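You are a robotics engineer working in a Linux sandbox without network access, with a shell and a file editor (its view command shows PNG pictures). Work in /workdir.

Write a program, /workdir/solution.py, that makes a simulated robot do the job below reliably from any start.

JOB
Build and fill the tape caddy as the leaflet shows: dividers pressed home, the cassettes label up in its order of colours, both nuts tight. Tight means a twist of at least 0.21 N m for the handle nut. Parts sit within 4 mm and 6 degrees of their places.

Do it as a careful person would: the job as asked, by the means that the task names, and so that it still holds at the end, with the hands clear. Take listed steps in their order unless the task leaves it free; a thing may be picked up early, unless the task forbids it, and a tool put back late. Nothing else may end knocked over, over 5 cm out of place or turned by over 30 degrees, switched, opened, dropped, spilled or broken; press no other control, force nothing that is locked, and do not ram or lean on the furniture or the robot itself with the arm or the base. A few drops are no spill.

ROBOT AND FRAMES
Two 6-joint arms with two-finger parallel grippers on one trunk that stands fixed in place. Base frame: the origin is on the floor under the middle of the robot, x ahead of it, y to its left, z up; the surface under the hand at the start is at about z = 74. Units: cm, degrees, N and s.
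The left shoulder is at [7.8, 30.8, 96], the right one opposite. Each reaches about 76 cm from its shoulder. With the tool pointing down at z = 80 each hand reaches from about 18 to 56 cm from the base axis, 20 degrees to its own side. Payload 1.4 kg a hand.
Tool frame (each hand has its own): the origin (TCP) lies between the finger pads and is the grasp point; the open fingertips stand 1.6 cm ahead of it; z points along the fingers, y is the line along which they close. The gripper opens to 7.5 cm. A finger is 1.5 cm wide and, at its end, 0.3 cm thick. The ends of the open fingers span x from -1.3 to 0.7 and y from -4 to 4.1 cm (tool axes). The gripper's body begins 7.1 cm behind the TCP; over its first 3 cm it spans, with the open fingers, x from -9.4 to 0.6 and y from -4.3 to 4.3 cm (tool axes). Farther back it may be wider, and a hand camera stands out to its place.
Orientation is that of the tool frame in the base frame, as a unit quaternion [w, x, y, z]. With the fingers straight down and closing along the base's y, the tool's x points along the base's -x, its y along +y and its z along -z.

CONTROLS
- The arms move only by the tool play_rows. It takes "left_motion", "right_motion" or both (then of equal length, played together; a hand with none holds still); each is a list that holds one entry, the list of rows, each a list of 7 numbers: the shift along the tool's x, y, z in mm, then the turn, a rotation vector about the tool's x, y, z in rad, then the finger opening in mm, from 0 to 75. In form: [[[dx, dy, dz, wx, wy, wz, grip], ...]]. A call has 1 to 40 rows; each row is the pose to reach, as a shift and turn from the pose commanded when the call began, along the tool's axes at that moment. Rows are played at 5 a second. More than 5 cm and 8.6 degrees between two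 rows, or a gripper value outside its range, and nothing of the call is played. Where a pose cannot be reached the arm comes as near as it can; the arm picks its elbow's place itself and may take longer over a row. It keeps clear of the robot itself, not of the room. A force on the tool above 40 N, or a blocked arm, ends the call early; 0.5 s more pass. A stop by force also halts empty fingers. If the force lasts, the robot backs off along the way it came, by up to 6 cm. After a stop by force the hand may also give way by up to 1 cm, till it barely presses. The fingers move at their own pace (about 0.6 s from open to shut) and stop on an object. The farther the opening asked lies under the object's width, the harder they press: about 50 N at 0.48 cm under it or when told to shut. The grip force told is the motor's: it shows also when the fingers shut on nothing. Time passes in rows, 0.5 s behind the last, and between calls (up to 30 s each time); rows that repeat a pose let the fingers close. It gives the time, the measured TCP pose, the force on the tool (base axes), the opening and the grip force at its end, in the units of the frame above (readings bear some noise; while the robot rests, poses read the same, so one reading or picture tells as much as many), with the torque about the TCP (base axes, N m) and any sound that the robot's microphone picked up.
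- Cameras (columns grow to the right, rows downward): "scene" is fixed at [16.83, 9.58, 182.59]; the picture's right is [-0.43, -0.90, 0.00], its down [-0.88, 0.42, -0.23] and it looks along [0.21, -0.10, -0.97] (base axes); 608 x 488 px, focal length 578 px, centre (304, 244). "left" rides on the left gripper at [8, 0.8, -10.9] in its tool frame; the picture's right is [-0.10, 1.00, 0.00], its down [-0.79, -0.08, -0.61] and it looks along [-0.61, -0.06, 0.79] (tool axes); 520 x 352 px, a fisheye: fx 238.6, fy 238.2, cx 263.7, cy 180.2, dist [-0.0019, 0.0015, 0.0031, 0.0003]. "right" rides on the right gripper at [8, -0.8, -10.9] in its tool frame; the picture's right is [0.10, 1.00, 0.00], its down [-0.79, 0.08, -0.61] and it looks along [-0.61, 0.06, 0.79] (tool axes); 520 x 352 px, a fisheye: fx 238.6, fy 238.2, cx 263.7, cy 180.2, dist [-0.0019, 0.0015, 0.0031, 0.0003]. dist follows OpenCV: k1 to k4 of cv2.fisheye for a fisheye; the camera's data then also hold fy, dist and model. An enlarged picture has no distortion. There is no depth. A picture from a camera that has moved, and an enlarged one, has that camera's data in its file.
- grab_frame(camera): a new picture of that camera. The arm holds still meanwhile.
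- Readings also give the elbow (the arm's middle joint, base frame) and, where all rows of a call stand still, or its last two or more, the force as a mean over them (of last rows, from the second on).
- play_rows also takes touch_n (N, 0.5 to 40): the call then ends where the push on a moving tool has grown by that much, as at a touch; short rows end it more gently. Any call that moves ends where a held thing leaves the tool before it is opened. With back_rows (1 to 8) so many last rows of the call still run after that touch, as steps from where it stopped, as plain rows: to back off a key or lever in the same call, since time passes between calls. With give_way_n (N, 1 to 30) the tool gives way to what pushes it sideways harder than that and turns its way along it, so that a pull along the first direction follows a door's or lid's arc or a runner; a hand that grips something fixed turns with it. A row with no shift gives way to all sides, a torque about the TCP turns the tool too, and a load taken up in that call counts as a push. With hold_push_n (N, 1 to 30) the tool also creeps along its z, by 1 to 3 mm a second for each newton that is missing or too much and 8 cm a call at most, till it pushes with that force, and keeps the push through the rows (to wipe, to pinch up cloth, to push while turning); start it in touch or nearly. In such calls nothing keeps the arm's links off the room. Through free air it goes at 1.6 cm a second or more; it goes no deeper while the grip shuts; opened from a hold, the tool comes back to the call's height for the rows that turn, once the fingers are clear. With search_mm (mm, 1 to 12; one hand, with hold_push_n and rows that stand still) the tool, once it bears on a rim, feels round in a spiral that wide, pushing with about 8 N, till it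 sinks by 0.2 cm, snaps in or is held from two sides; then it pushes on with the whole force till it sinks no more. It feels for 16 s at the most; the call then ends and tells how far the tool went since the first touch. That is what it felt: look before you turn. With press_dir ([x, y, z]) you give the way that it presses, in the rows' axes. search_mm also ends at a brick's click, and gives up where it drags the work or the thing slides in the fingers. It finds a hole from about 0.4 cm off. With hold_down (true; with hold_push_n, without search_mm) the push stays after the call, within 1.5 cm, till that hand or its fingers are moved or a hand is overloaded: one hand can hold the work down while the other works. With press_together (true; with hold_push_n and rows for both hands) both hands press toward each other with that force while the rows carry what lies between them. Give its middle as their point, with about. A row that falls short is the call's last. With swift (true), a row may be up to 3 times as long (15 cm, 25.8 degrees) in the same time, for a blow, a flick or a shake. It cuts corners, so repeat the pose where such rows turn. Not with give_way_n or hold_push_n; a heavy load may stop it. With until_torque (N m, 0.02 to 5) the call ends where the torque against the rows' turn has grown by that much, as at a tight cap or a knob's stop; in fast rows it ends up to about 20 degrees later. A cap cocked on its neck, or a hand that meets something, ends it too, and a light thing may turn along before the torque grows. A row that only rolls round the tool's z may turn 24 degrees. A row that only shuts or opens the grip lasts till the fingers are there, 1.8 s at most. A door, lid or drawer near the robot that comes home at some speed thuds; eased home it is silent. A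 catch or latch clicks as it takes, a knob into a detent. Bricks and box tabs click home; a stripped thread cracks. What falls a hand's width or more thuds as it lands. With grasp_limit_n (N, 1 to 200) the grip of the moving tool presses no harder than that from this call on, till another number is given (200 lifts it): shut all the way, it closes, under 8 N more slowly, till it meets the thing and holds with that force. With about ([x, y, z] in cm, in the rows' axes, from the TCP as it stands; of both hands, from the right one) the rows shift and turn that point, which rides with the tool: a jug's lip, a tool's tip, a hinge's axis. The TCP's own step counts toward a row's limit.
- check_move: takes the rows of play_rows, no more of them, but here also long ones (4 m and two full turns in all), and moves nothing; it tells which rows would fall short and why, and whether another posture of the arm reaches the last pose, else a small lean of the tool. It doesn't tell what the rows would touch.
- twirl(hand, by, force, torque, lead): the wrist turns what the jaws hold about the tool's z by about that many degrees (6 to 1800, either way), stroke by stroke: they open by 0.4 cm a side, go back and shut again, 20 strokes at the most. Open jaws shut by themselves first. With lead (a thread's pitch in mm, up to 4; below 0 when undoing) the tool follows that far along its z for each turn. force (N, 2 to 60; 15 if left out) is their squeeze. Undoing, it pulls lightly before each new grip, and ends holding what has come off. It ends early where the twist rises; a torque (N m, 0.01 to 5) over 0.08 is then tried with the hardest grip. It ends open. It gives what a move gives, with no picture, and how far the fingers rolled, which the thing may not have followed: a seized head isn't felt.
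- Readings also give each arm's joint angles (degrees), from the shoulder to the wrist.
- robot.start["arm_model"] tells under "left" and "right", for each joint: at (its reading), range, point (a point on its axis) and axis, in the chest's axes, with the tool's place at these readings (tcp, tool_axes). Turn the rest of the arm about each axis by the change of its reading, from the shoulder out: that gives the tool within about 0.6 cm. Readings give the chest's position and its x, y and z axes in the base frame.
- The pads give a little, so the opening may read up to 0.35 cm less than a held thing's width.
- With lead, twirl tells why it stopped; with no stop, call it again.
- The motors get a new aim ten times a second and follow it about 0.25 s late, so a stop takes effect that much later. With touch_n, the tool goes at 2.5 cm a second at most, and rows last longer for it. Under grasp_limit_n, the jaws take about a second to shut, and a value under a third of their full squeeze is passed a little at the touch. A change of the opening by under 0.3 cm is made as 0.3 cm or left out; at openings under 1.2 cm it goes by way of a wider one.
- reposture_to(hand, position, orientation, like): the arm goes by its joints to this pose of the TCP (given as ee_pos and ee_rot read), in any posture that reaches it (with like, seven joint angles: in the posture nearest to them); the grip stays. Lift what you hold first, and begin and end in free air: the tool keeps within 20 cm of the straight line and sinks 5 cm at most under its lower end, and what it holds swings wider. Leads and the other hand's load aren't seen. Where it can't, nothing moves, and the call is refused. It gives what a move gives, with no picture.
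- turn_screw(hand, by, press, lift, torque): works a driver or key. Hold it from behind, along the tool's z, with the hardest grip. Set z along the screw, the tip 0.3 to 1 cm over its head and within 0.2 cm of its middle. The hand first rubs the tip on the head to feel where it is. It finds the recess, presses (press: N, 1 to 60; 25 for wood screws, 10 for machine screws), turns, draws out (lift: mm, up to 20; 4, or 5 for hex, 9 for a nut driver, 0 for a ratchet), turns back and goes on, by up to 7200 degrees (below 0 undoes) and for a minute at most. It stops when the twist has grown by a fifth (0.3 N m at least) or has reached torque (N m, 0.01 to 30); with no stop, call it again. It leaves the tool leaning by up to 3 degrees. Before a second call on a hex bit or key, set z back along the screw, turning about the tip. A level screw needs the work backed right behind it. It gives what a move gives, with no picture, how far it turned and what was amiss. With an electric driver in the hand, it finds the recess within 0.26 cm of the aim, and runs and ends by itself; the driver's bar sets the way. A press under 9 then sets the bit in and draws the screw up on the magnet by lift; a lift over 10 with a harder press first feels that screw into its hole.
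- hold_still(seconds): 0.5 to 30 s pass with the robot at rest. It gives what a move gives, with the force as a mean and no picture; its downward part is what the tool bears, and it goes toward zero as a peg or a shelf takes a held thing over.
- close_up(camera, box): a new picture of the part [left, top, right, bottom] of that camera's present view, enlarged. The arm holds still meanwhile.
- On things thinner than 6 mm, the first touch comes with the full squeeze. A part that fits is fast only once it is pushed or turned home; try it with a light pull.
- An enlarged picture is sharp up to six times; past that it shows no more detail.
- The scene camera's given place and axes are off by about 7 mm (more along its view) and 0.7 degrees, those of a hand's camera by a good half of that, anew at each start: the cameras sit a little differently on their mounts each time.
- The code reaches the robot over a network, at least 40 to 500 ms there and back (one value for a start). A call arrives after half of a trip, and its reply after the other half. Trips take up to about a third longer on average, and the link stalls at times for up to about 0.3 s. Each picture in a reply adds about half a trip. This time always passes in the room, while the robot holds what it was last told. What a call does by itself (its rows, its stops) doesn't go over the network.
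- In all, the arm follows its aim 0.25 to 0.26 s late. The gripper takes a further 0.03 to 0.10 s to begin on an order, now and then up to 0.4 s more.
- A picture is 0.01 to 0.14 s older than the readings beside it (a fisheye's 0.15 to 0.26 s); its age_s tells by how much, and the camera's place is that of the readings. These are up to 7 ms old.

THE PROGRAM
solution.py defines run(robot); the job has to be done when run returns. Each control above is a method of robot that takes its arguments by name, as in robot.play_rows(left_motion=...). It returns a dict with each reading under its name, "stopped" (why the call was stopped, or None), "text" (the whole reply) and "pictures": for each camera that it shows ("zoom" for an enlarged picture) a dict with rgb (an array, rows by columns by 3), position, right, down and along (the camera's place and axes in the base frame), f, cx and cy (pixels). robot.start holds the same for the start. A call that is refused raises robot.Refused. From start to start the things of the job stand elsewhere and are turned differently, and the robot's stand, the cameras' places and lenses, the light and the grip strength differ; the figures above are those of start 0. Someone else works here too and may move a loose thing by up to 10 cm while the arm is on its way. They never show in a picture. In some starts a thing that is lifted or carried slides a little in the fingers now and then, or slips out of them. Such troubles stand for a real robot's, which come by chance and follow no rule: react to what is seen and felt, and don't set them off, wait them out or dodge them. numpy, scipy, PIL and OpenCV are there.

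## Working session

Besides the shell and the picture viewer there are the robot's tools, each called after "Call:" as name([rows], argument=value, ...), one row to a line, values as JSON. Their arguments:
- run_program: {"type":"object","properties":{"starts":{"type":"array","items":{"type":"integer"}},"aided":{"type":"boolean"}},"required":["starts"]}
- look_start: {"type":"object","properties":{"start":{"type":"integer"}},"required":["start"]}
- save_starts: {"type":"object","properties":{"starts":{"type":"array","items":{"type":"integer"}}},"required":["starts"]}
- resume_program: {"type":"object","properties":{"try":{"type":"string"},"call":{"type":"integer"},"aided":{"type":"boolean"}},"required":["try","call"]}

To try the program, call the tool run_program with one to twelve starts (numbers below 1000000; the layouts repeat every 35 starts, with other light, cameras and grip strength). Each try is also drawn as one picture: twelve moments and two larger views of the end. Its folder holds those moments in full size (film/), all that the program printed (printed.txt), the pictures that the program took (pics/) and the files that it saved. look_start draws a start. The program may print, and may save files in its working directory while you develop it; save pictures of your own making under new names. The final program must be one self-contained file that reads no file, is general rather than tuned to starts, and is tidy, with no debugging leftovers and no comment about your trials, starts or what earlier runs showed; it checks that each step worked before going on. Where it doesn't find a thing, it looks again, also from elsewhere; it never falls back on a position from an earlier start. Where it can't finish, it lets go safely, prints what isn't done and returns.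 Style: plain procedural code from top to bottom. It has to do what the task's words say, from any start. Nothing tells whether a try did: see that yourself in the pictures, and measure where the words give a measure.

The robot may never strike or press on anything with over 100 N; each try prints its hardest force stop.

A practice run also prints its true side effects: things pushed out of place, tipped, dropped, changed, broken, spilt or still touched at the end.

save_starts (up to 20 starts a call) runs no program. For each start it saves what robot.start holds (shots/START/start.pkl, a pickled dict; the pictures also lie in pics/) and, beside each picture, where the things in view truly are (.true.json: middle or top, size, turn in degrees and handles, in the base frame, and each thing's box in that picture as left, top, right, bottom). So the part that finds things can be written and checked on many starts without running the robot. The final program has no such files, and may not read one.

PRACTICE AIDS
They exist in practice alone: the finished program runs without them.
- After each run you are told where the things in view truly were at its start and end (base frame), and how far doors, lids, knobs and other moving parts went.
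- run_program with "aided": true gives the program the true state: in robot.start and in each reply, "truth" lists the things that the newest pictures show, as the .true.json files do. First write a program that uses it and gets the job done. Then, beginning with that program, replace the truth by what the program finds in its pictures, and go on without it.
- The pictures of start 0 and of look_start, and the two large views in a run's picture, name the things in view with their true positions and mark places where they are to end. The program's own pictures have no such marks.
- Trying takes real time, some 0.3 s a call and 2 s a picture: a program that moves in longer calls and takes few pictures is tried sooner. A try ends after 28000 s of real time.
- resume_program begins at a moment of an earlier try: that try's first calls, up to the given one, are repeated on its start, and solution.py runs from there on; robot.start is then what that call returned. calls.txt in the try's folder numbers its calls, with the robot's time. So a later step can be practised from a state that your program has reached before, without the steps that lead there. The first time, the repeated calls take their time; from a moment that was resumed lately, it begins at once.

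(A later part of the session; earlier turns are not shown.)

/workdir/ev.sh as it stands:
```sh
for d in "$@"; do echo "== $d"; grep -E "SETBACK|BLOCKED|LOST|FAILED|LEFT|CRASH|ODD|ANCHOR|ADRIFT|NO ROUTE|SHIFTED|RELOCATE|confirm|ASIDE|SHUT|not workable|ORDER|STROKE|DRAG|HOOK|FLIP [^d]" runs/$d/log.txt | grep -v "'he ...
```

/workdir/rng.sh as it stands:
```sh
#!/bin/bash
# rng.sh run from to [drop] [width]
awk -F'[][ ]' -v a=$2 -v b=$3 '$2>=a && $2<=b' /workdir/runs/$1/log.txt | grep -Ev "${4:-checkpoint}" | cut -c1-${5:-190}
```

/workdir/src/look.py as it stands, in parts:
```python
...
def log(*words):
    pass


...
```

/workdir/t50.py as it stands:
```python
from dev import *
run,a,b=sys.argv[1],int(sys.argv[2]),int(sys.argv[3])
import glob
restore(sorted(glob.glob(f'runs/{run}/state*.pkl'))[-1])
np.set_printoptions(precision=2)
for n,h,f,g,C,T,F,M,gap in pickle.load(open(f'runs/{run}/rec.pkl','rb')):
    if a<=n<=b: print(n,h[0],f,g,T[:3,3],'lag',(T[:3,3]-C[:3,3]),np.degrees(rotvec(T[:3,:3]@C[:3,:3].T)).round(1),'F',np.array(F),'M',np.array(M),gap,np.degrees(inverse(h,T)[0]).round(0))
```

Call:
run_program(starts=[74,81,83,84,85,86,87,88,89,105,106,107])

```text
start 74: the program ran to its end; ended at 2720 s after 1775 calls; force stops 0; side effects: none; picture: runs/040_start74/film.png
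truly, at the start (base frame, cm): caddy base middle [54.7, -0.2, 81.7], turned -59.0 degrees; caddy upright middle [57.1, -50.0, 79.2], turned 145.0 degrees; caddy upright middle [57.0, -40.8, 79.2], turned -91.0 degrees; caddy handle middle [37.5, -1.0, 74.8], turned -90.0 degrees; head cleaner bottle middle [67.3, -29.1, 77.7], turned -156.0 degrees; green cassette middle [39.4, 28.6, 78.0], turned -85.0 degrees; red cassette middle [38.6, 38.5, 78.0], turned -85.0 degrees; blue cassette middle [40.0, 22.1, 78.0], turned -85.0 degrees; yellow cassette middle [39.2, 31.9, 78.0], turned -85.0 degrees; purple cassette middle [38.4, 41.8, 78.0], turned -85.0 degrees; orange cassette middle [39.7, 25.4, 78.0], turned -85.0 degrees; black cassette middle [38.9, 35.2, 78.0], turned -85.0 degrees; tape divider middle [36.1, -38.5, 74.7], turned 66.0 degrees; tape divider middle [32.3, -5.3, 74.7], turned -21.0 degrees; tape divider middle [40.9, -30.2, 74.7], turned 35.0 degrees; tape divider middle [48.0, -39.9, 74.7], turned -101.0 degrees
truly, at the end (base frame, cm): caddy base middle [54.7, -0.1, 81.7], turned -59.0 degrees; caddy upright middle [59.8, -8.4, 81.2], turned 121.0 degrees; caddy upright middle [47.1, 12.2, 81.2], turned -58.0 degrees; caddy handle middle [53.5, 1.9, 87.3], turned -58.0 degrees; head cleaner bottle middle [62.0, -11.8, 78.4], turned -38.0 degrees; green cassette middle [48.3, 10.4, 79.4], turned 122.0 degrees; red cassette middle [50.2, 7.6, 79.4], turned -59.0 degrees; blue cassette middle [51.7, 4.7, 79.4], turned -59.0 degrees; yellow cassette middle [53.6, 1.9, 79.4], turned 122.0 degrees; purple cassette middle [55.2, -0.9, 79.4], turned -58.0 degrees; orange cassette middle [57.1, -3.7, 79.4], turned -59.0 degrees; black cassette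 middle [58.9, -6.7, 79.4], turned -58.0 degrees; tape divider middle [54.3, 0.5, 77.9], turned 122.0 degrees; tape divider middle [49.1, 9.0, 77.9], turned 121.0 degrees; tape divider middle [50.8, 6.2, 77.9], turned -58.0 degrees; tape divider middle [57.8, -5.2, 77.9], turned 121.0 degrees

start 81: the program ran to its end; ended at 3227 s after 2431 calls; force stops 0; side effects: none; picture: runs/040_start81/film.png
truly, at the start (base frame, cm): caddy base middle [50.8, 11.8, 81.7], turned -89.0 degrees; caddy upright middle [61.5, -21.3, 79.2], turned 107.0 degrees; caddy upright middle [56.4, -34.6, 79.2], turned -85.0 degrees; caddy handle middle [66.0, 13.6, 74.8], turned 89.0 degrees; head cleaner bottle middle [50.7, -15.0, 77.7], turned 47.0 degrees; green cassette middle [45.1, 42.0, 78.0], turned -85.0 degrees; red cassette middle [44.3, 51.9, 78.0], turned -85.0 degrees; blue cassette middle [45.6, 35.4, 78.0], turned -85.0 degrees; yellow cassette middle [44.8, 45.3, 78.0], turned -85.0 degrees; purple cassette middle [44.0, 55.2, 78.0], turned -85.0 degrees; orange cassette middle [45.4, 38.7, 78.0], turned -85.0 degrees; black cassette middle [44.6, 48.6, 78.0], turned -85.0 degrees; tape divider middle [40.1, -9.8, 74.7], turned 111.0 degrees; tape divider middle [60.7, -12.4, 74.7], turned 147.0 degrees; tape divider middle [46.5, -34.2, 74.7], turned -7.0 degrees; tape divider middle [36.8, 17.3, 74.7], turned -174.0 degrees
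truly, at the end (base frame, cm): caddy base middle [50.7, 11.8, 81.7], turned -89.0 degrees; caddy upright middle [50.4, 26.2, 81.2], turned -88.0 degrees; caddy upright middle [51.0, 2.2, 81.2], turned -89.0 degrees; caddy handle middle [50.7, 14.2, 87.3], turned 91.0 degrees; head cleaner bottle middle [51.1, -1.7, 78.4], turned 34.0 degrees; green cassette middle [50.5, 24.2, 79.4], turned -88.0 degrees; red cassette middle [50.4, 20.9, 79.4], turned -88.0 degrees; blue cassette middle [50.6, 17.6, 79.4], turned -89.0 degrees; yellow cassette middle [50.6, 14.3, 79.4], turned -88.0 degrees; purple cassette middle [50.7, 10.8, 79.4], turned -88.0 degrees; orange cassette middle [50.8, 7.5, 79.4], turned -89.0 degrees; black cassette middle [50.9, 4.1, 79.4], turned -89.0 degrees; tape divider middle [50.8, 5.9, 77.9], turned 92.0 degrees; tape divider middle [50.8, 9.2, 77.9], turned -88.0 degrees; tape divider middle [50.7, 12.6, 77.9], turned 92.0 degrees; handle nut middle [50.4, 26.3, 88.8], turned -87.0 degrees

start 83: the program ran to its end; ended at 2326 s after 1629 calls; force stops 0; side effects: none; picture: runs/040_start83/film.png
truly, at the start (base frame, cm): caddy base middle [50.0, -1.0, 81.7], turned -90.0 degrees; caddy upright middle [50.3, -33.8, 79.2], turned 34.0 degrees; caddy upright middle [62.0, -17.4, 79.2], turned -53.0 degrees; caddy handle middle [34.3, 1.5, 74.8], turned -91.0 degrees; head cleaner bottle middle [37.5, -33.0, 77.7], turned 92.0 degrees; green cassette middle [38.4, 30.8, 78.0], turned -97.0 degrees; red cassette middle [39.6, 40.6, 78.0], turned -97.0 degrees; blue cassette middle [37.5, 24.2, 78.0], turned -97.0 degrees; yellow cassette middle [38.8, 34.0, 78.0], turned -97.0 degrees; purple cassette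 middle [40.0, 43.8, 78.0], turned -97.0 degrees; orange cassette middle [38.0, 27.5, 78.0], turned -97.0 degrees; black cassette middle [39.2, 37.3, 78.0], turned -97.0 degrees; tape divider middle [47.9, -25.6, 74.7], turned 15.0 degrees; tape divider middle [45.9, -46.6, 74.7], turned 49.0 degrees; tape divider middle [37.7, -17.3, 74.7], turned -96.0 degrees; tape divider middle [40.1, -26.3, 74.7], turned 56.0 degrees
truly, at the end (base frame, cm): caddy base middle [50.0, -0.9, 81.7], turned -90.0 degrees; caddy upright middle [49.9, -10.6, 81.2], turned 90.0 degrees; caddy upright middle [50.1, 13.5, 81.2], turned -90.0 degrees; caddy handle middle [50.0, 1.4, 87.3], turned -90.0 degrees; head cleaner bottle middle [49.7, -14.5, 78.4], turned 130.0 degrees; green cassette middle [50.0, 11.5, 79.4], turned -90.0 degrees; red cassette middle [50.0, 8.1, 79.4], turned -90.0 degrees; blue cassette middle [49.9, 4.7, 79.4], turned -91.0 degrees; yellow cassette middle [50.0, 1.3, 79.4], turned -91.0 degrees; purple cassette middle [49.9, -2.0, 79.4], turned -90.0 degrees; orange cassette middle [49.9, -5.3, 79.4], turned -90.0 degrees; black cassette middle [49.9, -8.6, 79.4], turned -91.0 degrees; tape divider middle [49.9, -6.9, 77.9], turned -90.0 degrees; tape divider middle [50.0, -0.2, 77.9], turned -91.0 degrees; tape divider middle [49.9, -3.6, 77.9], turned -91.0 degrees; handle nut middle [49.9, -10.6, 88.8], turned 119.0 degrees

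start 84: the program ran to its end; ended at 2921 s after 2058 calls; force stops 0; side effects: none; picture: runs/040_start84/film.png
truly, at the start (base frame, cm): caddy base middle [46.9, -1.3, 81.7], turned 94.0 degrees; caddy upright middle [41.3, -22.5, 79.2], turned 125.0 degrees; caddy upright middle [34.3, -31.7, 79.2], turned 124.0 degrees; caddy handle middle [31.0, -5.2, 74.8], turned -88.0 degrees; head cleaner bottle middle [57.4, -41.8, 77.7], turned -111.0 degrees; green cassette middle [28.8, 24.0, 78.0], turned -84.0 degrees; red cassette middle [27.8, 33.8, 78.0], turned -84.0 degrees; blue cassette middle [29.5, 17.4, 78.0], turned -84.0 degrees; yellow cassette middle [28.5, 27.3, 78.0], turned -84.0 degrees; purple cassette middle [27.4, 37.1, 78.0], turned -84.0 degrees; orange cassette middle [29.2, 20.7, 78.0], turned -84.0 degrees; black cassette middle [28.1, 30.5, 78.0], turned -84.0 degrees; tape divider middle [63.4, -24.5, 74.7], turned 179.0 degrees; tape divider middle [39.6, -49.4, 74.7], turned -51.0 degrees; tape divider middle [55.9, -34.4, 74.7], turned 78.0 degrees; tape divider middle [46.6, -40.5, 74.7], turned 37.0 degrees
truly, at the end (base frame, cm): caddy base middle [46.7, -1.3, 81.7], turned 94.0 degrees; caddy upright middle [46.2, 8.3, 81.2], turned -86.0 degrees; caddy upright middle [47.7, -15.7, 81.2], turned 94.0 degrees; caddy handle middle [46.8, -3.7, 87.3], turned 94.0 degrees; head cleaner bottle middle [45.9, 12.3, 78.4], turned 142.0 degrees; green cassette middle [47.5, -13.8, 79.4], turned -86.0 degrees; red cassette middle [47.5, -10.3, 79.4], turned 94.0 degrees; blue cassette middle [47.1, -7.1, 79.4], turned -86.0 degrees; yellow cassette middle [46.8, -3.8, 79.4], turned -86.0 degrees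; purple cassette middle [46.7, -0.3, 79.4], turned -86.0 degrees; orange cassette middle [46.5, 3.0, 79.4], turned -86.0 degrees; black cassette middle [46.3, 6.3, 79.4], turned 94.0 degrees; handle nut middle [46.1, 8.3, 88.8], turned -175.0 degrees; handle nut middle [47.7, -15.7, 88.8], turned -55.0 degrees; tape holder middle [28.5, 27.3, 75.2], turned -84.0 degrees

start 85: the program ran to its end; ended at 2668 s after 1666 calls; force stops 0; side effects: none; picture: runs/040_start85/film.png
truly, at the start (base frame, cm): caddy base middle [48.7, -0.4, 81.7], turned -86.0 degrees; caddy upright middle [47.3, -41.1, 79.2], turned -173.0 degrees; caddy upright middle [45.6, -28.8, 79.2], turned 28.0 degrees; caddy handle middle [33.5, 2.3, 74.8], turned -90.0 degrees; head cleaner bottle middle [31.1, -35.0, 77.7], turned 20.0 degrees; green cassette middle [40.1, 29.0, 78.0], turned -107.0 degrees; red cassette middle [42.9, 38.5, 78.0], turned -107.0 degrees; blue cassette middle [38.2, 22.7, 78.0], turned -107.0 degrees; yellow cassette middle [41.0, 32.2, 78.0], turned -107.0 degrees; purple cassette middle [43.9, 41.7, 78.0], turned -107.0 degrees; orange cassette middle [39.2, 25.9, 78.0], turned -107.0 degrees; black cassette middle [42.0, 35.3, 78.0], turned -107.0 degrees; tape divider middle [61.9, -22.7, 74.7], turned 53.0 degrees; tape divider middle [53.0, -23.7, 74.7], turned -36.0 degrees; tape divider middle [39.4, -36.8, 74.7], turned 21.0 degrees; tape divider middle [35.6, -46.5, 74.7], turned -23.0 degrees
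truly, at the end (base frame, cm): caddy base middle [48.6, -0.4, 81.7], turned -86.0 degrees; caddy upright middle [49.3, -10.0, 81.2], turned -86.0 degrees; caddy upright middle [47.6, 14.0, 81.2], turned 95.0 degrees; caddy handle middle [48.5, 1.9, 87.3], turned -86.0 degrees; head cleaner bottle middle [49.6, -14.1, 78.4], turned 62.0 degrees; green cassette middle [47.8, 12.1, 79.4], turned -85.0 degrees; red cassette middle [47.9, 8.7, 79.4], turned -85.0 degrees; blue cassette middle [48.3, 5.3, 79.4], turned -86.0 degrees; yellow cassette middle [48.4, 2.0, 79.4], turned -86.0 degrees; purple cassette middle [48.7, -1.3, 79.4], turned -85.0 degrees; orange cassette middle [49.1, -4.7, 79.4], turned -85.0 degrees; black cassette middle [49.2, -8.0, 79.4], turned -86.0 degrees; tape divider middle [48.1, 7.0, 77.9], turned -85.0 degrees; tape divider middle [48.3, 3.7, 77.9], turned -85.0 degrees; tape divider middle [48.6, 0.3, 77.9], turned -85.0 degrees; tape divider middle [49.1, -6.4, 77.9], turned 95.0 degrees

start 86: the program ran to its end; ended at 2211 s after 1650 calls; force stops 0; side effects: none; picture: runs/040_start86/film.png
truly, at the start (base frame, cm): caddy base middle [50.0, -1.0, 81.7], turned -90.0 degrees; caddy upright middle [37.4, -22.9, 79.2], turned -87.0 degrees; caddy upright middle [69.2, -21.8, 79.2], turned 179.0 degrees; caddy handle middle [37.7, -6.7, 74.8], turned -93.0 degrees; head cleaner bottle middle [63.2, 1.0, 77.7], turned -155.0 degrees; green cassette middle [44.3, 26.1, 78.0], turned -90.0 degrees; red cassette middle [44.4, 36.0, 78.0], turned -90.0 degrees; blue cassette middle [44.3, 19.5, 78.0], turned -90.0 degrees; yellow cassette middle [44.4, 29.4, 78.0], turned -90.0 degrees; purple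 cassette middle [44.4, 39.3, 78.0], turned -90.0 degrees; orange cassette middle [44.3, 22.8, 78.0], turned -90.0 degrees; black cassette middle [44.4, 32.7, 78.0], turned -90.0 degrees; tape divider middle [65.5, -40.1, 74.7], turned 116.0 degrees; tape divider middle [50.3, -27.0, 74.7], turned 10.0 degrees; tape divider middle [35.1, -34.4, 74.7], turned 140.0 degrees; tape divider middle [59.6, -23.6, 74.7], turned 167.0 degrees
truly, at the end (base frame, cm): caddy base middle [50.0, -1.0, 81.7], turned -90.0 degrees; caddy upright middle [50.0, -10.7, 81.2], turned -90.0 degrees; caddy upright middle [50.1, 13.4, 81.2], turned -90.0 degrees; caddy handle middle [49.9, 1.5, 87.3], turned -90.0 degrees; head cleaner bottle middle [50.1, -14.6, 78.4], turned -159.0 degrees; green cassette middle [50.1, 11.4, 79.4], turned -90.0 degrees; red cassette middle [49.9, 8.0, 79.4], turned -90.0 degrees; blue cassette middle [50.0, 4.7, 79.4], turned -90.0 degrees; yellow cassette middle [50.1, 1.4, 79.4], turned -90.0 degrees; purple cassette middle [50.1, -2.0, 79.4], turned -90.0 degrees; orange cassette middle [50.0, -5.4, 79.4], turned -90.0 degrees; black cassette middle [50.0, -8.8, 79.4], turned -90.0 degrees; tape divider middle [50.0, -3.6, 77.9], turned -90.0 degrees; tape divider middle [50.0, 6.4, 77.9], turned 90.0 degrees; tape divider middle [50.0, 3.1, 77.9], turned -90.0 degrees; tape divider middle [50.0, 9.8, 77.9], turned -91.0 degrees

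start 87: the program ran to its end; ended at 2566 s after 1608 calls; force stops 0; side effects: none; picture: runs/040_start87/film.png
truly, at the start (base frame, cm): caddy base middle [50.0, -1.0, 81.7], turned -90.0 degrees; caddy upright middle [57.2, -43.4, 79.2], turned 32.0 degrees; caddy upright middle [42.0, -28.4, 79.2], turned -72.0 degrees; caddy handle middle [35.7, -6.8, 74.8], turned 103.0 degrees; head cleaner bottle middle [65.2, -2.2, 77.7], turned 165.0 degrees; green cassette middle [39.9, 31.9, 78.0], turned -82.0 degrees; red cassette middle [38.6, 41.7, 78.0], turned -82.0 degrees; blue cassette middle [40.8, 25.3, 78.0], turned -82.0 degrees; yellow cassette middle [39.5, 35.2, 78.0], turned -82.0 degrees; purple cassette middle [38.2, 45.0, 78.0], turned -82.0 degrees; orange cassette middle [40.4, 28.6, 78.0], turned -82.0 degrees; black cassette middle [39.1, 38.4, 78.0], turned -82.0 degrees; tape divider middle [58.9, -32.8, 74.7], turned 9.0 degrees; tape divider middle [46.1, -46.5, 74.7], turned 178.0 degrees; tape divider middle [35.9, -35.7, 74.7], turned 146.0 degrees; tape divider middle [49.8, -30.8, 74.7], turned 100.0 degrees
truly, at the end (base frame, cm): caddy base middle [50.1, -1.0, 81.7], turned -90.0 degrees; caddy upright middle [50.0, -10.6, 81.2], turned 90.0 degrees; caddy upright middle [50.2, 13.4, 81.2], turned -91.0 degrees; caddy handle middle [50.1, 1.3, 87.3], turned 90.0 degrees; head cleaner bottle middle [50.0, -14.6, 78.4], turned -158.0 degrees; green cassette middle [50.3, 11.4, 79.4], turned -90.0 degrees; red cassette middle [50.0, 8.2, 79.4], turned -90.0 degrees; blue cassette middle [50.1, 4.7, 79.4], turned -90.0 degrees; yellow cassette middle [50.2, 1.3, 79.4], turned -90.0 degrees; purple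 cassette middle [50.1, -1.9, 79.4], turned -90.0 degrees; orange cassette middle [50.1, -5.4, 79.4], turned -90.0 degrees; black cassette middle [50.1, -8.7, 79.4], turned -90.0 degrees; tape divider middle [50.1, -0.3, 77.9], turned -90.0 degrees; tape divider middle [50.1, -7.0, 77.9], turned -90.0 degrees; tape divider middle [50.1, -3.6, 77.9], turned -90.0 degrees; tape divider middle [50.1, 3.1, 77.9], turned -90.0 degrees

start 88: the program ran to its end; ended at 2557 s after 1911 calls; force stops 0; side effects: none; picture: runs/040_start88/film.png
truly, at the start (base frame, cm): caddy base middle [50.0, 9.0, 81.7], turned -90.0 degrees; caddy upright middle [52.9, -23.8, 79.2], turned 118.0 degrees; caddy upright middle [40.0, -42.1, 79.2], turned -111.0 degrees; caddy handle middle [39.3, 0.8, 74.8], turned 93.0 degrees; head cleaner bottle middle [55.0, -18.5, 77.7], turned 94.0 degrees; green cassette middle [43.9, 40.6, 78.0], turned -75.0 degrees; red cassette middle [41.3, 50.1, 78.0], turned -75.0 degrees; blue cassette middle [45.6, 34.2, 78.0], turned -75.0 degrees; yellow cassette middle [43.0, 43.8, 78.0], turned -75.0 degrees; purple cassette middle [40.4, 53.3, 78.0], turned -75.0 degrees; orange cassette middle [44.8, 37.4, 78.0], turned -75.0 degrees; black cassette middle [42.2, 47.0, 78.0], turned -75.0 degrees; tape divider middle [34.7, -31.7, 74.7], turned 175.0 degrees; tape divider middle [32.2, -5.5, 74.7], turned -74.0 degrees; tape divider middle [44.7, -25.8, 74.7], turned 73.0 degrees; tape divider middle [34.4, -20.3, 74.7], turned -47.0 degrees
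truly, at the end (base frame, cm): caddy base middle [49.9, 9.0, 81.7], turned -91.0 degrees; caddy upright middle [50.0, 23.4, 81.2], turned 90.0 degrees; caddy upright middle [49.9, -0.7, 81.2], turned -90.0 degrees; caddy handle middle [49.9, 11.4, 87.3], turned -90.0 degrees; head cleaner bottle middle [49.7, -4.7, 78.4], turned -97.0 degrees; green cassette middle [50.2, 21.3, 79.4], turned -91.0 degrees; red cassette middle [50.1, 18.1, 79.4], turned -90.0 degrees; blue cassette middle [50.1, 14.7, 79.4], turned -91.0 degrees; yellow cassette middle [49.9, 11.3, 79.4], turned -91.0 degrees; purple cassette middle [49.8, 7.9, 79.4], turned -90.0 degrees; orange cassette middle [49.8, 4.6, 79.4], turned -91.0 degrees; black cassette middle [49.9, 1.3, 79.4], turned -91.0 degrees; tape divider middle [49.9, 3.0, 77.9], turned 90.0 degrees; tape divider middle [49.9, 6.3, 77.9], turned -90.0 degrees; tape divider middle [49.9, 9.7, 77.9], turned 90.0 degrees; tape divider middle [50.0, 13.0, 77.9], turned 90.0 degrees

start 89: the program ran to its end; ended at 2251 s after 1602 calls; force stops 0; side effects: none; picture: runs/040_start89/film.png
truly, at the start (base frame, cm): caddy base middle [49.4, -1.5, 81.7], turned -92.0 degrees; caddy upright middle [63.4, -22.0, 79.2], turned -37.0 degrees; caddy upright middle [54.4, -38.0, 79.2], turned -177.0 degrees; caddy handle middle [35.9, -7.2, 74.8], turned -92.0 degrees; head cleaner bottle middle [67.0, -7.8, 77.7], turned 147.0 degrees; green cassette middle [42.7, 27.1, 78.0], turned -88.0 degrees; red cassette middle [42.2, 37.0, 78.0], turned -88.0 degrees; blue cassette middle [42.9, 20.5, 78.0], turned -88.0 degrees; yellow cassette middle [42.5, 30.4, 78.0], turned -88.0 degrees; purple cassette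 middle [42.1, 40.3, 78.0], turned -88.0 degrees; orange cassette middle [42.8, 23.8, 78.0], turned -88.0 degrees; black cassette middle [42.4, 33.7, 78.0], turned -88.0 degrees; tape divider middle [37.7, -34.0, 74.7], turned 108.0 degrees; tape divider middle [40.3, -24.8, 75.9], turned -85.0 degrees; tape divider middle [37.3, -53.7, 74.7], turned -153.0 degrees; tape divider middle [48.4, -41.5, 74.7], turned -169.0 degrees
truly, at the end (base frame, cm): caddy base middle [49.4, -1.5, 81.7], turned -92.0 degrees; caddy upright middle [49.9, 12.9, 81.2], turned -92.0 degrees; caddy upright middle [49.1, -11.2, 81.2], turned -92.0 degrees; caddy handle middle [49.5, 0.9, 87.3], turned -92.0 degrees; head cleaner bottle middle [48.9, -15.1, 78.4], turned -155.0 degrees; green cassette middle [49.9, 11.0, 79.4], turned -92.0 degrees; red cassette middle [49.6, 7.6, 79.4], turned -92.0 degrees; blue cassette middle [49.5, 4.3, 79.4], turned -92.0 degrees; yellow cassette middle [49.5, 0.8, 79.4], turned -92.0 degrees; purple cassette middle [49.4, -2.4, 79.4], turned -92.0 degrees; orange cassette middle [49.2, -5.8, 79.4], turned -92.0 degrees; black cassette middle [49.2, -9.0, 79.4], turned -92.0 degrees; tape divider middle [49.5, 2.6, 77.9], turned -92.0 degrees; tape divider middle [49.6, 5.9, 77.9], turned -92.0 degrees; tape divider middle [49.2, -7.5, 77.9], turned -92.0 degrees; tape divider middle [49.4, -0.8, 77.9], turned -92.0 degrees

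start 105: the program ran to its end; ended at 2224 s after 1606 calls; force stops 0; side effects: none; picture: runs/040_start105/film.png
truly, at the start (base frame, cm): caddy base middle [45.0, -1.0, 81.7], turned -90.0 degrees; caddy upright middle [44.5, -25.1, 79.2], turned -116.0 degrees; caddy upright middle [44.5, -33.1, 79.2], turned -112.0 degrees; caddy handle middle [32.9, -5.9, 74.8], turned 80.0 degrees; head cleaner bottle middle [31.7, -24.2, 77.7], turned -170.0 degrees; green cassette middle [36.6, 28.6, 78.0], turned -83.0 degrees; red cassette middle [35.3, 38.4, 78.0], turned -83.0 degrees; blue cassette middle [37.4, 22.0, 78.0], turned -83.0 degrees; yellow cassette middle [36.1, 31.8, 78.0], turned -83.0 degrees; purple cassette middle [34.9, 41.6, 78.0], turned -83.0 degrees; orange cassette middle [37.0, 25.3, 78.0], turned -83.0 degrees; black cassette middle [35.7, 35.1, 78.0], turned -83.0 degrees; tape divider middle [38.0, -24.4, 74.7], turned 0.0 degrees; tape divider middle [54.5, -38.0, 74.7], turned 166.0 degrees; tape divider middle [31.2, -31.5, 74.7], turned -102.0 degrees; tape divider middle [57.1, 4.8, 74.7], turned 44.0 degrees
truly, at the end (base frame, cm): caddy base middle [45.0, -1.0, 81.7], turned -90.0 degrees; caddy upright middle [45.1, 13.4, 81.2], turned -90.0 degrees; caddy upright middle [44.9, -10.7, 81.2], turned -90.0 degrees; caddy handle middle [45.0, 1.3, 87.3], turned 90.0 degrees; head cleaner bottle middle [44.8, -14.6, 78.4], turned 88.0 degrees; green cassette middle [45.1, 11.3, 79.4], turned -91.0 degrees; red cassette middle [45.0, 8.1, 79.4], turned -90.0 degrees; blue cassette middle [45.0, 4.6, 79.4], turned -90.0 degrees; yellow cassette middle [44.8, 1.3, 79.4], turned -90.0 degrees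; purple cassette middle [44.9, -1.9, 79.4], turned -90.0 degrees; orange cassette middle [44.9, -5.3, 79.4], turned -90.0 degrees; black cassette middle [44.8, -8.7, 79.4], turned -90.0 degrees; tape divider middle [45.0, 3.1, 77.9], turned -90.0 degrees; tape divider middle [44.9, -3.6, 77.9], turned -90.0 degrees; tape divider middle [45.0, -0.3, 77.9], turned -91.0 degrees; tape divider middle [45.0, 9.8, 77.9], turned -91.0 degrees

start 106: the program ran to its end; ended at 2827 s after 2005 calls; force stops 0; side effects: none; picture: runs/040_start106/film.png
truly, at the start (base frame, cm): caddy base middle [57.0, -5.8, 81.7], turned -87.0 degrees; caddy upright middle [38.0, -28.2, 79.2], turned 154.0 degrees; caddy upright middle [59.1, -29.6, 79.2], turned 69.0 degrees; caddy handle middle [40.8, -9.4, 74.8], turned 77.0 degrees; head cleaner bottle middle [53.0, -42.7, 77.7], turned 93.0 degrees; green cassette middle [43.8, 23.8, 78.0], turned -86.0 degrees; red cassette middle [43.1, 33.7, 78.0], turned -86.0 degrees; blue cassette middle [44.3, 17.2, 78.0], turned -86.0 degrees; yellow cassette middle [43.6, 27.1, 78.0], turned -86.0 degrees; purple cassette middle [42.9, 37.0, 78.0], turned -86.0 degrees; orange cassette middle [44.1, 20.5, 78.0], turned -86.0 degrees; black cassette middle [43.4, 30.4, 78.0], turned -86.0 degrees; tape divider middle [38.7, -49.0, 74.7], turned 63.0 degrees; tape divider middle [59.6, -38.5, 74.7], turned 9.0 degrees; tape divider middle [39.0, -40.5, 74.7], turned -103.0 degrees; tape divider middle [50.5, -28.1, 74.7], turned 96.0 degrees
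truly, at the end (base frame, cm): caddy base middle [53.3, -7.2, 81.7], turned -94.0 degrees; caddy upright middle [54.2, 7.2, 81.2], turned 86.0 degrees; caddy upright middle [52.6, -16.9, 81.2], turned 86.0 degrees; caddy handle middle [53.4, -4.8, 87.3], turned 86.0 degrees; head cleaner bottle middle [52.2, -20.9, 78.4], turned 115.0 degrees; green cassette middle [54.1, 5.2, 79.4], turned -93.0 degrees; red cassette middle [53.8, 1.9, 79.4], turned -94.0 degrees; blue cassette middle [53.7, -1.4, 79.4], turned -93.0 degrees; yellow cassette middle [53.5, -4.7, 79.4], turned -94.0 degrees; purple cassette middle [53.2, -8.2, 79.4], turned -94.0 degrees; orange cassette middle [52.9, -11.5, 79.4], turned -94.0 degrees; black cassette middle [52.9, -15.0, 79.4], turned -94.0 degrees; tape divider middle [53.3, -6.5, 77.9], turned 86.0 degrees; tape divider middle [53.7, 0.2, 77.9], turned -93.0 degrees; tape divider middle [53.5, -3.1, 77.9], turned 86.0 degrees; tape divider middle [54.0, 3.5, 77.9], turned 86.0 degrees

start 107: the program ran to its end; ended at 3392 s after 2114 calls; force stops 0; side effects: none; picture: runs/040_start107/film.png
truly, at the start (base frame, cm): caddy base middle [63.5, 17.1, 81.7], turned -87.0 degrees; caddy upright middle [47.7, -34.0, 79.2], turned 90.0 degrees; caddy upright middle [60.7, -21.9, 79.2], turned -44.0 degrees; caddy handle middle [40.6, 6.7, 74.8], turned -91.0 degrees; head cleaner bottle middle [47.3, 7.1, 77.7], turned 116.0 degrees; green cassette middle [42.0, 34.8, 78.0], turned -93.0 degrees; red cassette middle [42.5, 44.7, 78.0], turned -93.0 degrees; blue cassette middle [41.8, 28.2, 78.0], turned -93.0 degrees; yellow cassette middle [42.2, 38.1, 78.0], turned -93.0 degrees; purple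 cassette middle [42.6, 48.0, 78.0], turned -93.0 degrees; orange cassette middle [41.9, 31.5, 78.0], turned -93.0 degrees; black cassette middle [42.3, 41.4, 78.0], turned -93.0 degrees; tape divider middle [51.2, -9.7, 74.7], turned 41.0 degrees; tape divider middle [53.5, -22.2, 74.7], turned 171.0 degrees; tape divider middle [73.4, -19.2, 74.7], turned 111.0 degrees; tape divider middle [37.1, -13.2, 74.7], turned 17.0 degrees
truly, at the end (base frame, cm): caddy base middle [55.7, 9.8, 81.7], turned -86.0 degrees; caddy upright middle [56.5, 0.2, 81.2], turned 94.0 degrees; caddy upright middle [54.7, 24.2, 81.2], turned 94.0 degrees; caddy handle middle [55.6, 12.1, 87.3], turned -86.0 degrees; head cleaner bottle middle [56.7, -3.7, 78.4], turned -6.0 degrees; green cassette middle [55.0, 22.2, 79.4], turned -86.0 degrees; red cassette middle [55.2, 18.9, 79.4], turned -86.0 degrees; blue cassette middle [55.4, 15.7, 79.4], turned -86.0 degrees; yellow cassette middle [55.5, 12.3, 79.4], turned -86.0 degrees; purple cassette middle [55.7, 8.9, 79.4], turned -86.0 degrees; orange cassette middle [56.1, 5.5, 79.4], turned -86.0 degrees; black cassette middle [56.3, 2.2, 79.4], turned -86.0 degrees; tape divider middle [56.2, 3.9, 77.9], turned -86.0 degrees; tape divider middle [55.9, 7.2, 77.9], turned -86.0 degrees; tape divider middle [55.7, 10.5, 77.9], turned -86.0 degrees; handle nut middle [54.7, 24.2, 88.8], turned -38.0 degrees
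```

```bash
cd /workdir && cat > ok.sh <<'E'
for d in "$@"; do echo "$d done=$(grep -c 'DONE' runs/$d/log.txt) snaps=$(grep 'FITTED divider' runs/$d/log.txt | awk '{printf $7}') twist=$(grep -B40 'DONE nut' runs/$d/log.txt | awk '/twist/{t=$5} /DONE nut/{printf t" "}') $(cat runs/$d/printed.txt | head -3)"; done
E
chmod +x ok.sh; ./ok.sh $(ls runs | grep ^040); for s in $(ls runs | grep ^040); do ./ev.sh $s | grep -Ev "HOOK|SHUT|STROKE|ORDER ok|DRAG|confirm|ASIDE PLAN|RELOCATE" | cut -c1-80 | head -24; grep ASKEW runs/$s/log.txt; done
```

```text
040_start105 done=19 snaps=111111 twist=0.382 0.383  
040_start106 done=19 snaps=111111 twist=0.458 0.495  
040_start107 done=19 snaps=111111 twist=0.391 0.485  
040_start74 done=19 snaps=111111 twist=0.363 0.368  
040_start81 done=19 snaps=111111 twist=0.373 0.428  
040_start83 done=19 snaps=111111 twist=0.367 0.385  
040_start84 done=19 snaps=111111 twist=0.451 0.41  
040_start85 done=19 snaps=111111 twist=0.441 0.372  
040_start86 done=19 snaps=111111 twist=0.436 0.446  
040_start87 done=19 snaps=111111 twist=0.446 0.36  
040_start88 done=19 snaps=111111 twist=0.453 0.382  
040_start89 done=19 snaps=111111 twist=0.378 0.41  
== 040_start105
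[333 476s 45] LOST divider 6
[333 476s 45] SETBACK pick
== 040_start106
[50 89s 15] LOST nut 1
[70 122s 19] LOST nut 1
[81 141s 23] not workable
[185 321s 60] LOST nut 1
[329 530s 80] SHIFTED base
[329 530s 80] SETBACK pick
[331 530s 81] SHIFTED base
[374 594s 93] not workable
[406 637s 97] not workable
[540 829s 107] play_rows ODD {'the left forearm leant on something, up to 5 N': 
[541 831s 107] play_rows ODD {'the left forearm leant on something, up to 11 N':
[543 832s 107] play_rows ODD {'the left forearm leant on something, up to 18 N':
[544 834s 107] play_rows ODD {'the left forearm leant on something, up to 18 N':
[545 835s 107] play_rows ODD {'stopped': 'stopped in row 2 (left hand): the arm 
[944 1374s 131] ASIDE [0.09 0.27]
[944 1374s 131] BLOCKED green 0.802
[1114 1568s 142] BLOCKED yellow 3.88
[1969 2783s 176] BLOCKED bottle 1.2
[1987 2798s 177] BLOCKED bottle 1.06
== 040_start107
[78 157s 42] LOST nut 2
[441 756s 110] FAILED divider 3
[457 786s 111] play_rows ODD {'stopped': 'stopped in row 24 (right hand): the he
[460 795s 112] NO ROUTE right
[460 795s 112] LOST divider 2
[765 1283s 137] play_rows ODD {'stopped': 'stopped in row 15 (right hand): the h
[767 1284s 137] NO ROUTE right
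[767 1284s 137] LOST upright 1
[767 1284s 137] SETBACK fit
[797 1341s 149] FLIP upright 1
[1042 1707s 163] BLOCKED green 0.255
[1103 1796s 167] BLOCKED red 3.82
[1179 1904s 172] BLOCKED blue 3.73
[1215 1948s 174] BLOCKED blue 0.802
[1282 2032s 178] BLOCKED yellow 0.721
[1413 2224s 188] BLOCKED orange 3.94
[1428 2244s 189] BLOCKED orange 3.91
== 040_start74
[742 1097s 65] BLOCKED red 0.424
[757 1115s 66] BLOCKED red 0.814
[807 1180s 70] BLOCKED blue 3.92
[958 1379s 80] BLOCKED purple 0.848
[1206 1733s 97] LOST nut 1
[1206 1733s 97] SETBACK pick
[1248 1792s 101] BLOCKED nut 1 0.619
== 040_start81
[55 95s 15] LOST handle
[73 123s 19] LOST handle
[85 142s 22] not workable
[514 737s 58] BLOCKED divider 2 1.41
[532 752s 59] BLOCKED divider 2 1.4
[542 763s 59] BLOCKED divider 2 1.4
[549 770s 59] BLOCKED divider 2 1.31
[569 788s 60] BLOCKED divider 2 1.36
[580 800s 61] BLOCKED divider 2 1.35
[590 811s 61] BLOCKED divider 2 1.42
[594 814s 61] SETBACK fit
[615 832s 63] BLOCKED divider 2 1.41
[635 850s 64] BLOCKED divider 2 1.46
[645 861s 64] BLOCKED divider 2 1.45
[654 871s 64] BLOCKED divider 2 1.37
[671 885s 65] BLOCKED divider 2 1.39
[681 896s 65] BLOCKED divider 2 1.39
[694 910s 66] BLOCKED divider 2 1.3
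[698 914s 66] SETBACK fit
[748 980s 70] BLOCKED divider 2 1.36
[770 1001s 72] BLOCKED divider 2 1.33
[781 1013s 72] BLOCKED divider 2 1.44
[792 1024s 72] BLOCKED divider 2 1.35
== 040_start83
[1004 1373s 80] BLOCKED orange 0.773
== 040_start84
[374 512s 52] play_rows ODD {'stopped': 'stopped in row 10 (right hand): the hel
[376 514s 52] NO ROUTE right
[376 514s 52] LOST divider 1
[376 514s 52] SETBACK fit
[386 534s 55] LOST upright 2
[386 534s 55] SETBACK pick
[660 910s 82] FLIP upright 2
[1137 1536s 160] play_rows ODD {'stopped': 'stopped in row 11 (left hand): the h
[1139 1538s 160] LOST orange
[1139 1538s 160] SETBACK pick
[1238 1687s 198] BLOCKED orange 3.49
[1249 1696s 199] BLOCKED orange 3.47
[1251 1697s 199] ASIDE [-0.14 -0.68]
[1251 1697s 199] BLOCKED orange 4.15
[1253 1699s 199] ASIDE [-0.16 -0.7 ]
[1253 1699s 199] BLOCKED orange 4.08
[1259 1701s 200] SHIFTED base
[1261 1705s 200] SETBACK fit
[1482 2010s 249] play_rows ODD {'stopped': 'stopped in row 7 (left hand): the he
[1484 2011s 249] LOST nut 1
[1484 2011s 249] SETBACK pick
[1976 2798s 272] play_rows ODD {'stopped': 'stopped in row 11 (right hand): the 
[1978 2800s 272] NO ROUTE right
== 040_start85
[237 383s 31] play_rows ODD {'stopped': 'stopped in row 14 (right hand): the hel
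[240 390s 32] NO ROUTE right
[240 390s 32] LOST divider 5
[314 512s 42] BLOCKED divider 5 1.19
[347 565s 44] SETBACK pick
[604 974s 64] play_rows ODD {'stopped': 'stopped in row 6 (right hand): the held
[607 981s 64] NO ROUTE right
[607 981s 64] LOST upright 1
[607 981s 64] SETBACK fit
[1069 1639s 97] BLOCKED orange 0.848
[1629 2617s 122] BLOCKED bottle 1.12
[1647 2636s 123] BLOCKED bottle 1.19
== 040_start86
[351 455s 42] BLOCKED divider 2 1.01
[844 1052s 73] BLOCKED yellow 3.9
[1356 1741s 99] SHIFTED rack
[1357 1741s 99] SETBACK fit
[1390 1793s 107] SHIFTED rack
[1592 2126s 117] SHIFTED rack
== 040_start87
[842 1310s 77] BLOCKED yellow 3.81
== 040_start88
[272 382s 36] play_rows ODD {'stopped': 'stopped in row 7 (left hand): the held 
[274 384s 36] NO ROUTE left
[274 384s 36] LOST divider 4
[274 384s 36] SETBACK fit
[419 570s 48] play_rows ODD {'stopped': 'stopped in row 25 (right hand): the hel
[421 572s 48] NO ROUTE right
[421 572s 48] LOST divider 2
[761 1023s 70] BLOCKED green 0.29
[853 1128s 77] NO ROUTE right
[894 1185s 81] BLOCKED blue 3.93
[995 1302s 87] BLOCKED yellow 3.89
[1074 1390s 92] BLOCKED purple 3.9
[1088 1404s 93] BLOCKED purple 3.82
[1160 1481s 96] BLOCKED orange 3.88
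[1857 2481s 123] play_rows ODD {'stopped': 'stopped in row 7 (right hand): the h
[1859 2483s 123] LOST bottle
[1859 2483s 123] SETBACK pick
== 040_start89
[47 80s 15] LOST nut 1
[121 177s 24] BLOCKED divider 6 1.09
[140 196s 25] BLOCKED divider 6 1.03
[151 210s 25] BLOCKED divider 6 1.12
[264 370s 34] not workable
```

```bash
cd /workdir && ./rng.sh 040_start106 520 560 'track scene' 330 | head -60; python t50.py 040_start106 534 550; grep -l "leant" runs/*/log.txt
```

```text
[520 798s 106] track right divider 6 share 1 97 surprise 0.257 [-0.    0.02 -0.    0.09  0.09 -0.01] 
[521 800s 106] settled 0 0.187 [-0.7 -0.2  1.1]
[522 801s 106] put 0.403 0.102 [-1.   0.4  1.2]
[523 802s 106] put 0.0604 -0.0175 [ 0.3 -0.3  0.7]
[524 803s 106] put -0.00232 0.133 [-0.5  0.6  0.4]
[525 805s 106] put -0.0392 0.314 [-0.2 -0.9  2.2]
[526 806s 106] put -0.0784 0.485 [-1.6 -2.1  4.3]
[530 811s 106] track right divider 6 share 1 85 surprise 3.49 [-0.1   0.03  0.16  0.17 -0.61 -0.03] 
[531 811s 107] COST 2.56
[531 811s 107] PLAN divider 6 0 [('left', 1.4, [53.7, -2.7, 77.9])]
[536 824s 107] track left divider 6 share 0.944 36 surprise 0.703 [-0.02  0.02 -0.05  0.02 -0.08 -0.11] 
[536 824s 107] track left base share 0.965 260 surprise 1.18 [ 0.04 -0.01  0.02  0.06 -0.09 -0.03] 
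[536 824s 107] track left divider 1 share 0.611 36 surprise 0.62 [ 0.01  0.02  0.02 -0.16  0.08  0.13] 
[536 824s 107] track left divider 3 share 0.611 36 surprise 0.182 [ 0.    0.01  0.01 -0.01 -0.01 -0.04] 
[536 824s 107] track left nut 1 share 0.381 21 surprise 0.0684 [ 0.01  0.   -0.01 -0.    0.01 -0.01] 
[538 826s 107] track left divider 6 share 0.915 71 surprise 1.16 [ 0.    0.03  0.01 -0.03  0.44  0.04] 
[538 826s 107] settled 0 0.195 [-2.   0.   0.3]
[540 829s 107] play_rows ODD {'the left forearm leant on something, up to 5 N': ''}
[541 831s 107] play_rows ODD {'the left forearm leant on something, up to 11 N': ''}
[542 831s 107] track left divider 6 share 0.675 80 surprise 88.4 [ 0.34  0.01 -0.29  0.06  0.81  0.  ] WIDE
[543 832s 107] play_rows ODD {'the left forearm leant on something, up to 18 N': ''}
[543 832s 107] settled 1 0.632 [-0.4  2.5  4.3]
[544 834s 107] play_rows ODD {'the left forearm leant on something, up to 18 N': ''}
[544 834s 107] gripped divider 6 1.27 1.4
[545 835s 107] play_rows ODD {'stopped': 'stopped in row 2 (left hand): the arm was blocked (forearm on something outside); the commanded pose is now the measured one', 'the left forearm leant on something, up to 21 N': ''}
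[548 836s 107] track left divider 6 share 0.865 52 surprise 7.27 [ 0.01 -0.08 -0.18 -0.37 -0.12  0.04] 
[552 844s 108] track left divider 6 share 1 52 surprise 4.47 [ 0.01  0.16 -0.03  0.92 -0.15 -0.01] 
[553 844s 108] track left base share 0.838 309 surprise 1.45 [ 0.11 -0.05 -0.02 -0.02 -0.06 -0.13] 
[554 844s 108] track left base share 0.916 107 surprise 0.87 [-0.    0.    0.01 -0.01  0.03 -0.03] 
[554 844s 108] track left divider 1 share 0.697 99 surprise 0.353 [ 0.   -0.    0.01 -0.02 -0.07  0.11] 
[554 844s 108] track left divider 6 share 0.97 33 surprise 0.754 [ 0.    0.04 -0.    0.19 -0.05  0.01] 
[554 844s 108] sighted left doubt 0.047 [-0.19  0.04  4.55  0.65 -0.24  0.14]
[554 844s 108] settled 0 0.2 [0.7 0.6 1.3]
[556 847s 108] track left base share 0.724 301 surprise 7.1 [-0.03  0.1   0.04  0.05 -0.05  0.13] 
[557 847s 108] track left base share 0.664 223 surprise 21.8 [-0.02  0.08 -0.01 -0.05  0.   -0.08] WIDE
[557 847s 108] track left divider 1 share 0.683 123 surprise 1.69 [-0.   -0.02  0.01  0.25 -0.    0.09] 
[557 847s 108] track left divider 6 share 0.727 33 surprise 0.162 [-0.    0.01 -0.   -0.02  0.   -0.02] 
[557 847s 108] sighted left doubt 0.047 [-0.2  -0.05  1.52 -0.1   0.29  0.17]
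[559 847s 108] sighted scene doubt 0.046 [-0.22 -0.01  1.51 -0.08  0.27  0.17]
534 l go reach [42.68  6.51 86.75] lag [-0.06  0.12  0.09] [ 0.3 -0.2 -0.4] F [-1.   0.2  0.6] M [0.02 0.01 0.  ] 2.8 [16. 38. 91. 47. 57. 79.]
537 l go reach [40.84 -0.85 83.16] lag [0.01 0.19 0.06] [ 0.4 -0.2 -0.2] F [-2.   0.   0.3] M [0.   0.04 0.01] 2.8 [24. 48. 87. 42. 52. 92.]
539 l nudge close_in [40.89 -1.1  81.9 ] lag [0.01 0.12 0.01] [ 0.3  0.  -0.2] F [-1.8  0.5  1.3] M [0.02 0.02 0.01] 2.8 [24. 50. 86. 40. 51. 92.]
540 l nudge close_in [41.24 -1.27 80.91] lag [ 0.36 -0.13  0.15] [-0.4 -1.1 -0.2] F [ 1.1 -0.5  0.5] M [ 0.   -0.05 -0.02] 2.8 [24. 51. 87. 37. 51. 92.]
541 l nudge close_in [41.75 -1.19 80.09] lag [ 1.23 -0.32  0.64] [-1.7 -3.4  0.3] F [ 0.3 -0.3  1.9] M [-0.04 -0.12 -0.01] 2.8 [24. 52. 88. 34. 51. 93.]
543 l nudge settle [41.63 -1.28 80.03] lag [ 1.78 -0.16  1.02] [-2.  -4.1  0.9] F [-0.4  2.5  4.3] M [-0.1  -0.14  0.03] 2.8 [24. 53. 85. 38. 51. 92.]
544 l set_grip grip [41.61 -1.32 80.12] lag [ 1.76 -0.2   1.11] [-2.4 -4.1  0.8] F [-0.46  2.41  3.73] M [-0.12 -0.16  0.  ] 1.27 [24. 53. 85. 37. 51. 92.]
545 l rise pick [42.05 -1.3  80.31] lag [ 0.39 -0.01 -3.3 ] [-0.5 -0.8  0.2] F [1.2 0.  0.8] M [-0.05 -0.05  0.02] 1.27 [24. 53. 85. 37. 51. 92.]
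549 l go reach [50.05 -3.13 93.77] lag [-0.3   0.12 -0.35] [0.3 0.8 0.1] F [ 0.6 -0.3 -1.1] M [-0.03  0.05 -0.02] 1.27 [ 44.  36.  77.  25. 121.  26.]
runs/040_start106/log.txt
```

```bash
cd /workdir && grep -n "def arm_balls" -A32 src/*.py | cut -d- -f3- | head -80; grep -n "def arm_solids" -A22 src/*.py | cut -d- -f3-; sed -n '/^def load_arms/,/^def forward/p' src/kin.py; ls runs/040_start106/o05[34]*; ls runs/040_start106/state*
```

```text
src/coll.py:20:def arm_balls(hand, q):
    """The wrist, forearm and elbow as balls in the base frame, for joint angles of any leading shape."""
    a = ARM[hand]
    az, pitch = q[..., 0] * a["side"], q[..., 1] + q[..., 2] + q[..., 3]

    def ray(angle):
        return np.stack([np.sin(angle) * np.cos(az), np.sin(angle) * np.sin(az), np.cos(angle)], -1)

    shoulder = [a["foot"][0], a["foot"][1], a["height"]] + a["out"] * ray(az * 0 + np.pi / 2)
    elbow = shoulder + a["upper"] * ray(q[..., 1])
    fourth = elbow + a["fore"] * ray(q[..., 1] + q[..., 2] - a["bend"])
    wrist = fourth + a["drop"] * ray(pitch)
    points = [wrist, wrist + 5.0 * ray(pitch - np.pi / 2), fourth]
    points += [fourth + (elbow - fourth) * k for k in (0.25, 0.5, 0.75, 1.0)]
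    points += [elbow + (shoulder - elbow) * k for k in (0.33, 0.66)]
    radii = np.array([3.8, 3.8, 4.6, 3.8, 3.8, 4.2, 5.5, 4.0, 4.0])
    points = np.stack(points, -2)
    return np.concatenate([points, np.broadcast_to(radii[:, None], points.shape[:-1] + (1,))], -1)


def place_balls(T, balls):
    points = np.einsum("...ij,nj->...ni", T[..., :3, :3], balls[:, :3]) + T[..., None, :3, 3]
    return np.concatenate([points, np.broadcast_to(balls[:, 3:], points.shape[:-1] + (1,))], -1)


def box_gap(points, T, half):
    d = np.abs((points - T[:3, 3]) @ T[:3, :3]) - half
    return np.linalg.norm(np.maximum(d, 0), axis=-1) + np.minimum(d.max(-1), 0)


def clearance(balls, boxes):
    """Least distance between the balls (..., n, 4) and the boxes, for each leading index."""
    flat = balls.reshape(-1, 4)

src/parts.py:117:def arm_balls(hand, q):
    """The wrist, forearm and upper arm as balls, for joint readings of any leading shape."""
    a = ARM[hand]
    q = q + VALUE[hand + " zero"]
    az, pitch = q[..., 0] * a["side"], q[..., 1] + q[..., 2] + q[..., 3]

    def ray(angle):
        return np.stack([np.sin(angle) * np.cos(az), np.sin(angle) * np.sin(az), np.cos(angle)], -1)

    shoulder = [a["foot"][0], a["foot"][1], a["height"]] + a["out"] * ray(az * 0 + np.pi / 2)
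    elbow = shoulder + a["upper"] * ray(q[..., 1])
    fourth = elbow + a["fore"] * ray(q[..., 1] + q[..., 2] - a["bend"])
    wrist = fourth + a["drop"] * ray(pitch)
    points = [wrist, wrist + 5.0 * ray(pitch - np.pi / 2)]
    points += [fourth - back * ray(q[..., 1] + q[..., 2]) for back in (0, 6, 12, 18)]
    points += [elbow + (shoulder - elbow) * k for k in (0, 0.33, 0.66, 1.0)]
    radii = np.array([3.8, 3.8, 4.6, 3.8, 4.0, 5.6, 5.5, 4.0, 4.0, 5.0])
    points = apply(foot_error(hand), np.stack(points, -2))
    return np.concatenate([points, np.broadcast_to(radii[:, None], points.shape[:-1] + (1,))], -1)


@lru_cache(16)
def lump(radius):
    return hull(radius * unit(np.array(np.meshgrid(*[[-1, 0, 1]] * 3)).reshape(3, -1).T), 0.0)


def arm_solids(hand, with_camera=True):
    T = where(hand)
    solids = spread_out(hand_shape(round(ARM[hand]["gap"], 1)), T)
    if with_camera:
        solids += [(T @ shift([x, 0, -12]), lump(r)) for x, r in ((1.5, 1.6), (4.5, 1.6), (8.5, 2.6))]
    balls = arm_balls(hand, ARM[hand]["joints"])
    return solids + [(shift(b[:3]), lump(round(b[3] + 1.2, 1))) for b in (*balls, *(balls[2:-1] + balls[3:]) / 2)]
src/parts.py:143:def arm_solids(hand, with_camera=True):
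    T = where(hand)
    solids = spread_out(hand_shape(round(ARM[hand]["gap"], 1)), T)
    if with_camera:
        solids += [(T @ shift([x, 0, -12]), lump(r)) for x, r in ((1.5, 1.6), (4.5, 1.6), (8.5, 2.6))]
    balls = arm_balls(hand, ARM[hand]["joints"])
    return solids + [(shift(b[:3]), lump(round(b[3] + 1.2, 1))) for b in (*balls, *(balls[2:-1] + balls[3:]) / 2)]
def load_arms(start):
    """Link lengths and joint ranges, from the robot's own arm model."""
    chest = np.array(start["chest position"], float)
    for hand in HANDS:
        m = start["arm_model"][hand]
        used = [0, 1, 3, 4, 5, 6]
        q = np.radians(np.array(m["at"])[used])
        P = np.array(m["point"], float)[used] + chest
        A = unit(np.array(m["axis"], float)[used])
        u, _, vt = np.linalg.svd(np.array(m["tool_axes"], float).T)
        tool = pose(u @ vt, np.array(m["tcp"]) + chest)
        wrist = P[4] + A[4] * np.dot(P[5] - P[4], A[4])
        fore = P[3] - P[2]
        screws = np.zeros((6, 4, 4))
        screws[:, :3, :3], screws[:, :3, 3] = np.cross(np.eye(3), A[:, None]), np.cross(P, A)
        ARM[hand] = dict(
            q=q, P=P, A=A, screws=screws, tool=tool, side=A[0][2], foot=P[0],
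            range=np.radians(np.array(m["range"])[used]), out=np.linalg.norm((P[1] - P[0])[:2]), height=P[1][2],
            upper=np.linalg.norm(P[2] - P[1]), fore=np.linalg.norm(fore),
            bend=q[1] + q[2] - np.arctan2(np.linalg.norm(fore[:2]), fore[2]),
            drop=np.linalg.norm(wrist - P[3]), wrist=apply(inv(tool), wrist))


def forward(hand, q):
runs/040_start106/o0530.jpg
runs/040_start106/o0531.jpg
runs/040_start106/o0535.jpg
runs/040_start106/o0536.jpg
runs/040_start106/o0538.jpg
runs/040_start106/o0542.jpg
runs/040_start106/o0548.jpg
runs/040_start106/state0044.pkl
runs/040_start106/state0325.pkl
runs/040_start106/state0496.pkl
runs/040_start106/state0582.pkl
runs/040_start106/state0663.pkl
runs/040_start106/state0701.pkl
runs/040_start106/state0785.pkl
runs/040_start106/state0843.pkl
runs/040_start106/state0900.pkl
runs/040_start106/state0971.pkl
runs/040_start106/state1026.pkl
runs/040_start106/state1081.pkl
runs/040_start106/state1165.pkl
runs/040_start106/state1220.pkl
runs/040_start106/state1276.pkl
runs/040_start106/state1339.pkl
runs/040_start106/state1389.pkl
runs/040_start106/state1647.pkl
runs/040_start106/state1927.pkl
runs/040_start106/state2003.pkl
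runs/040_start106/state2005.pkl
```

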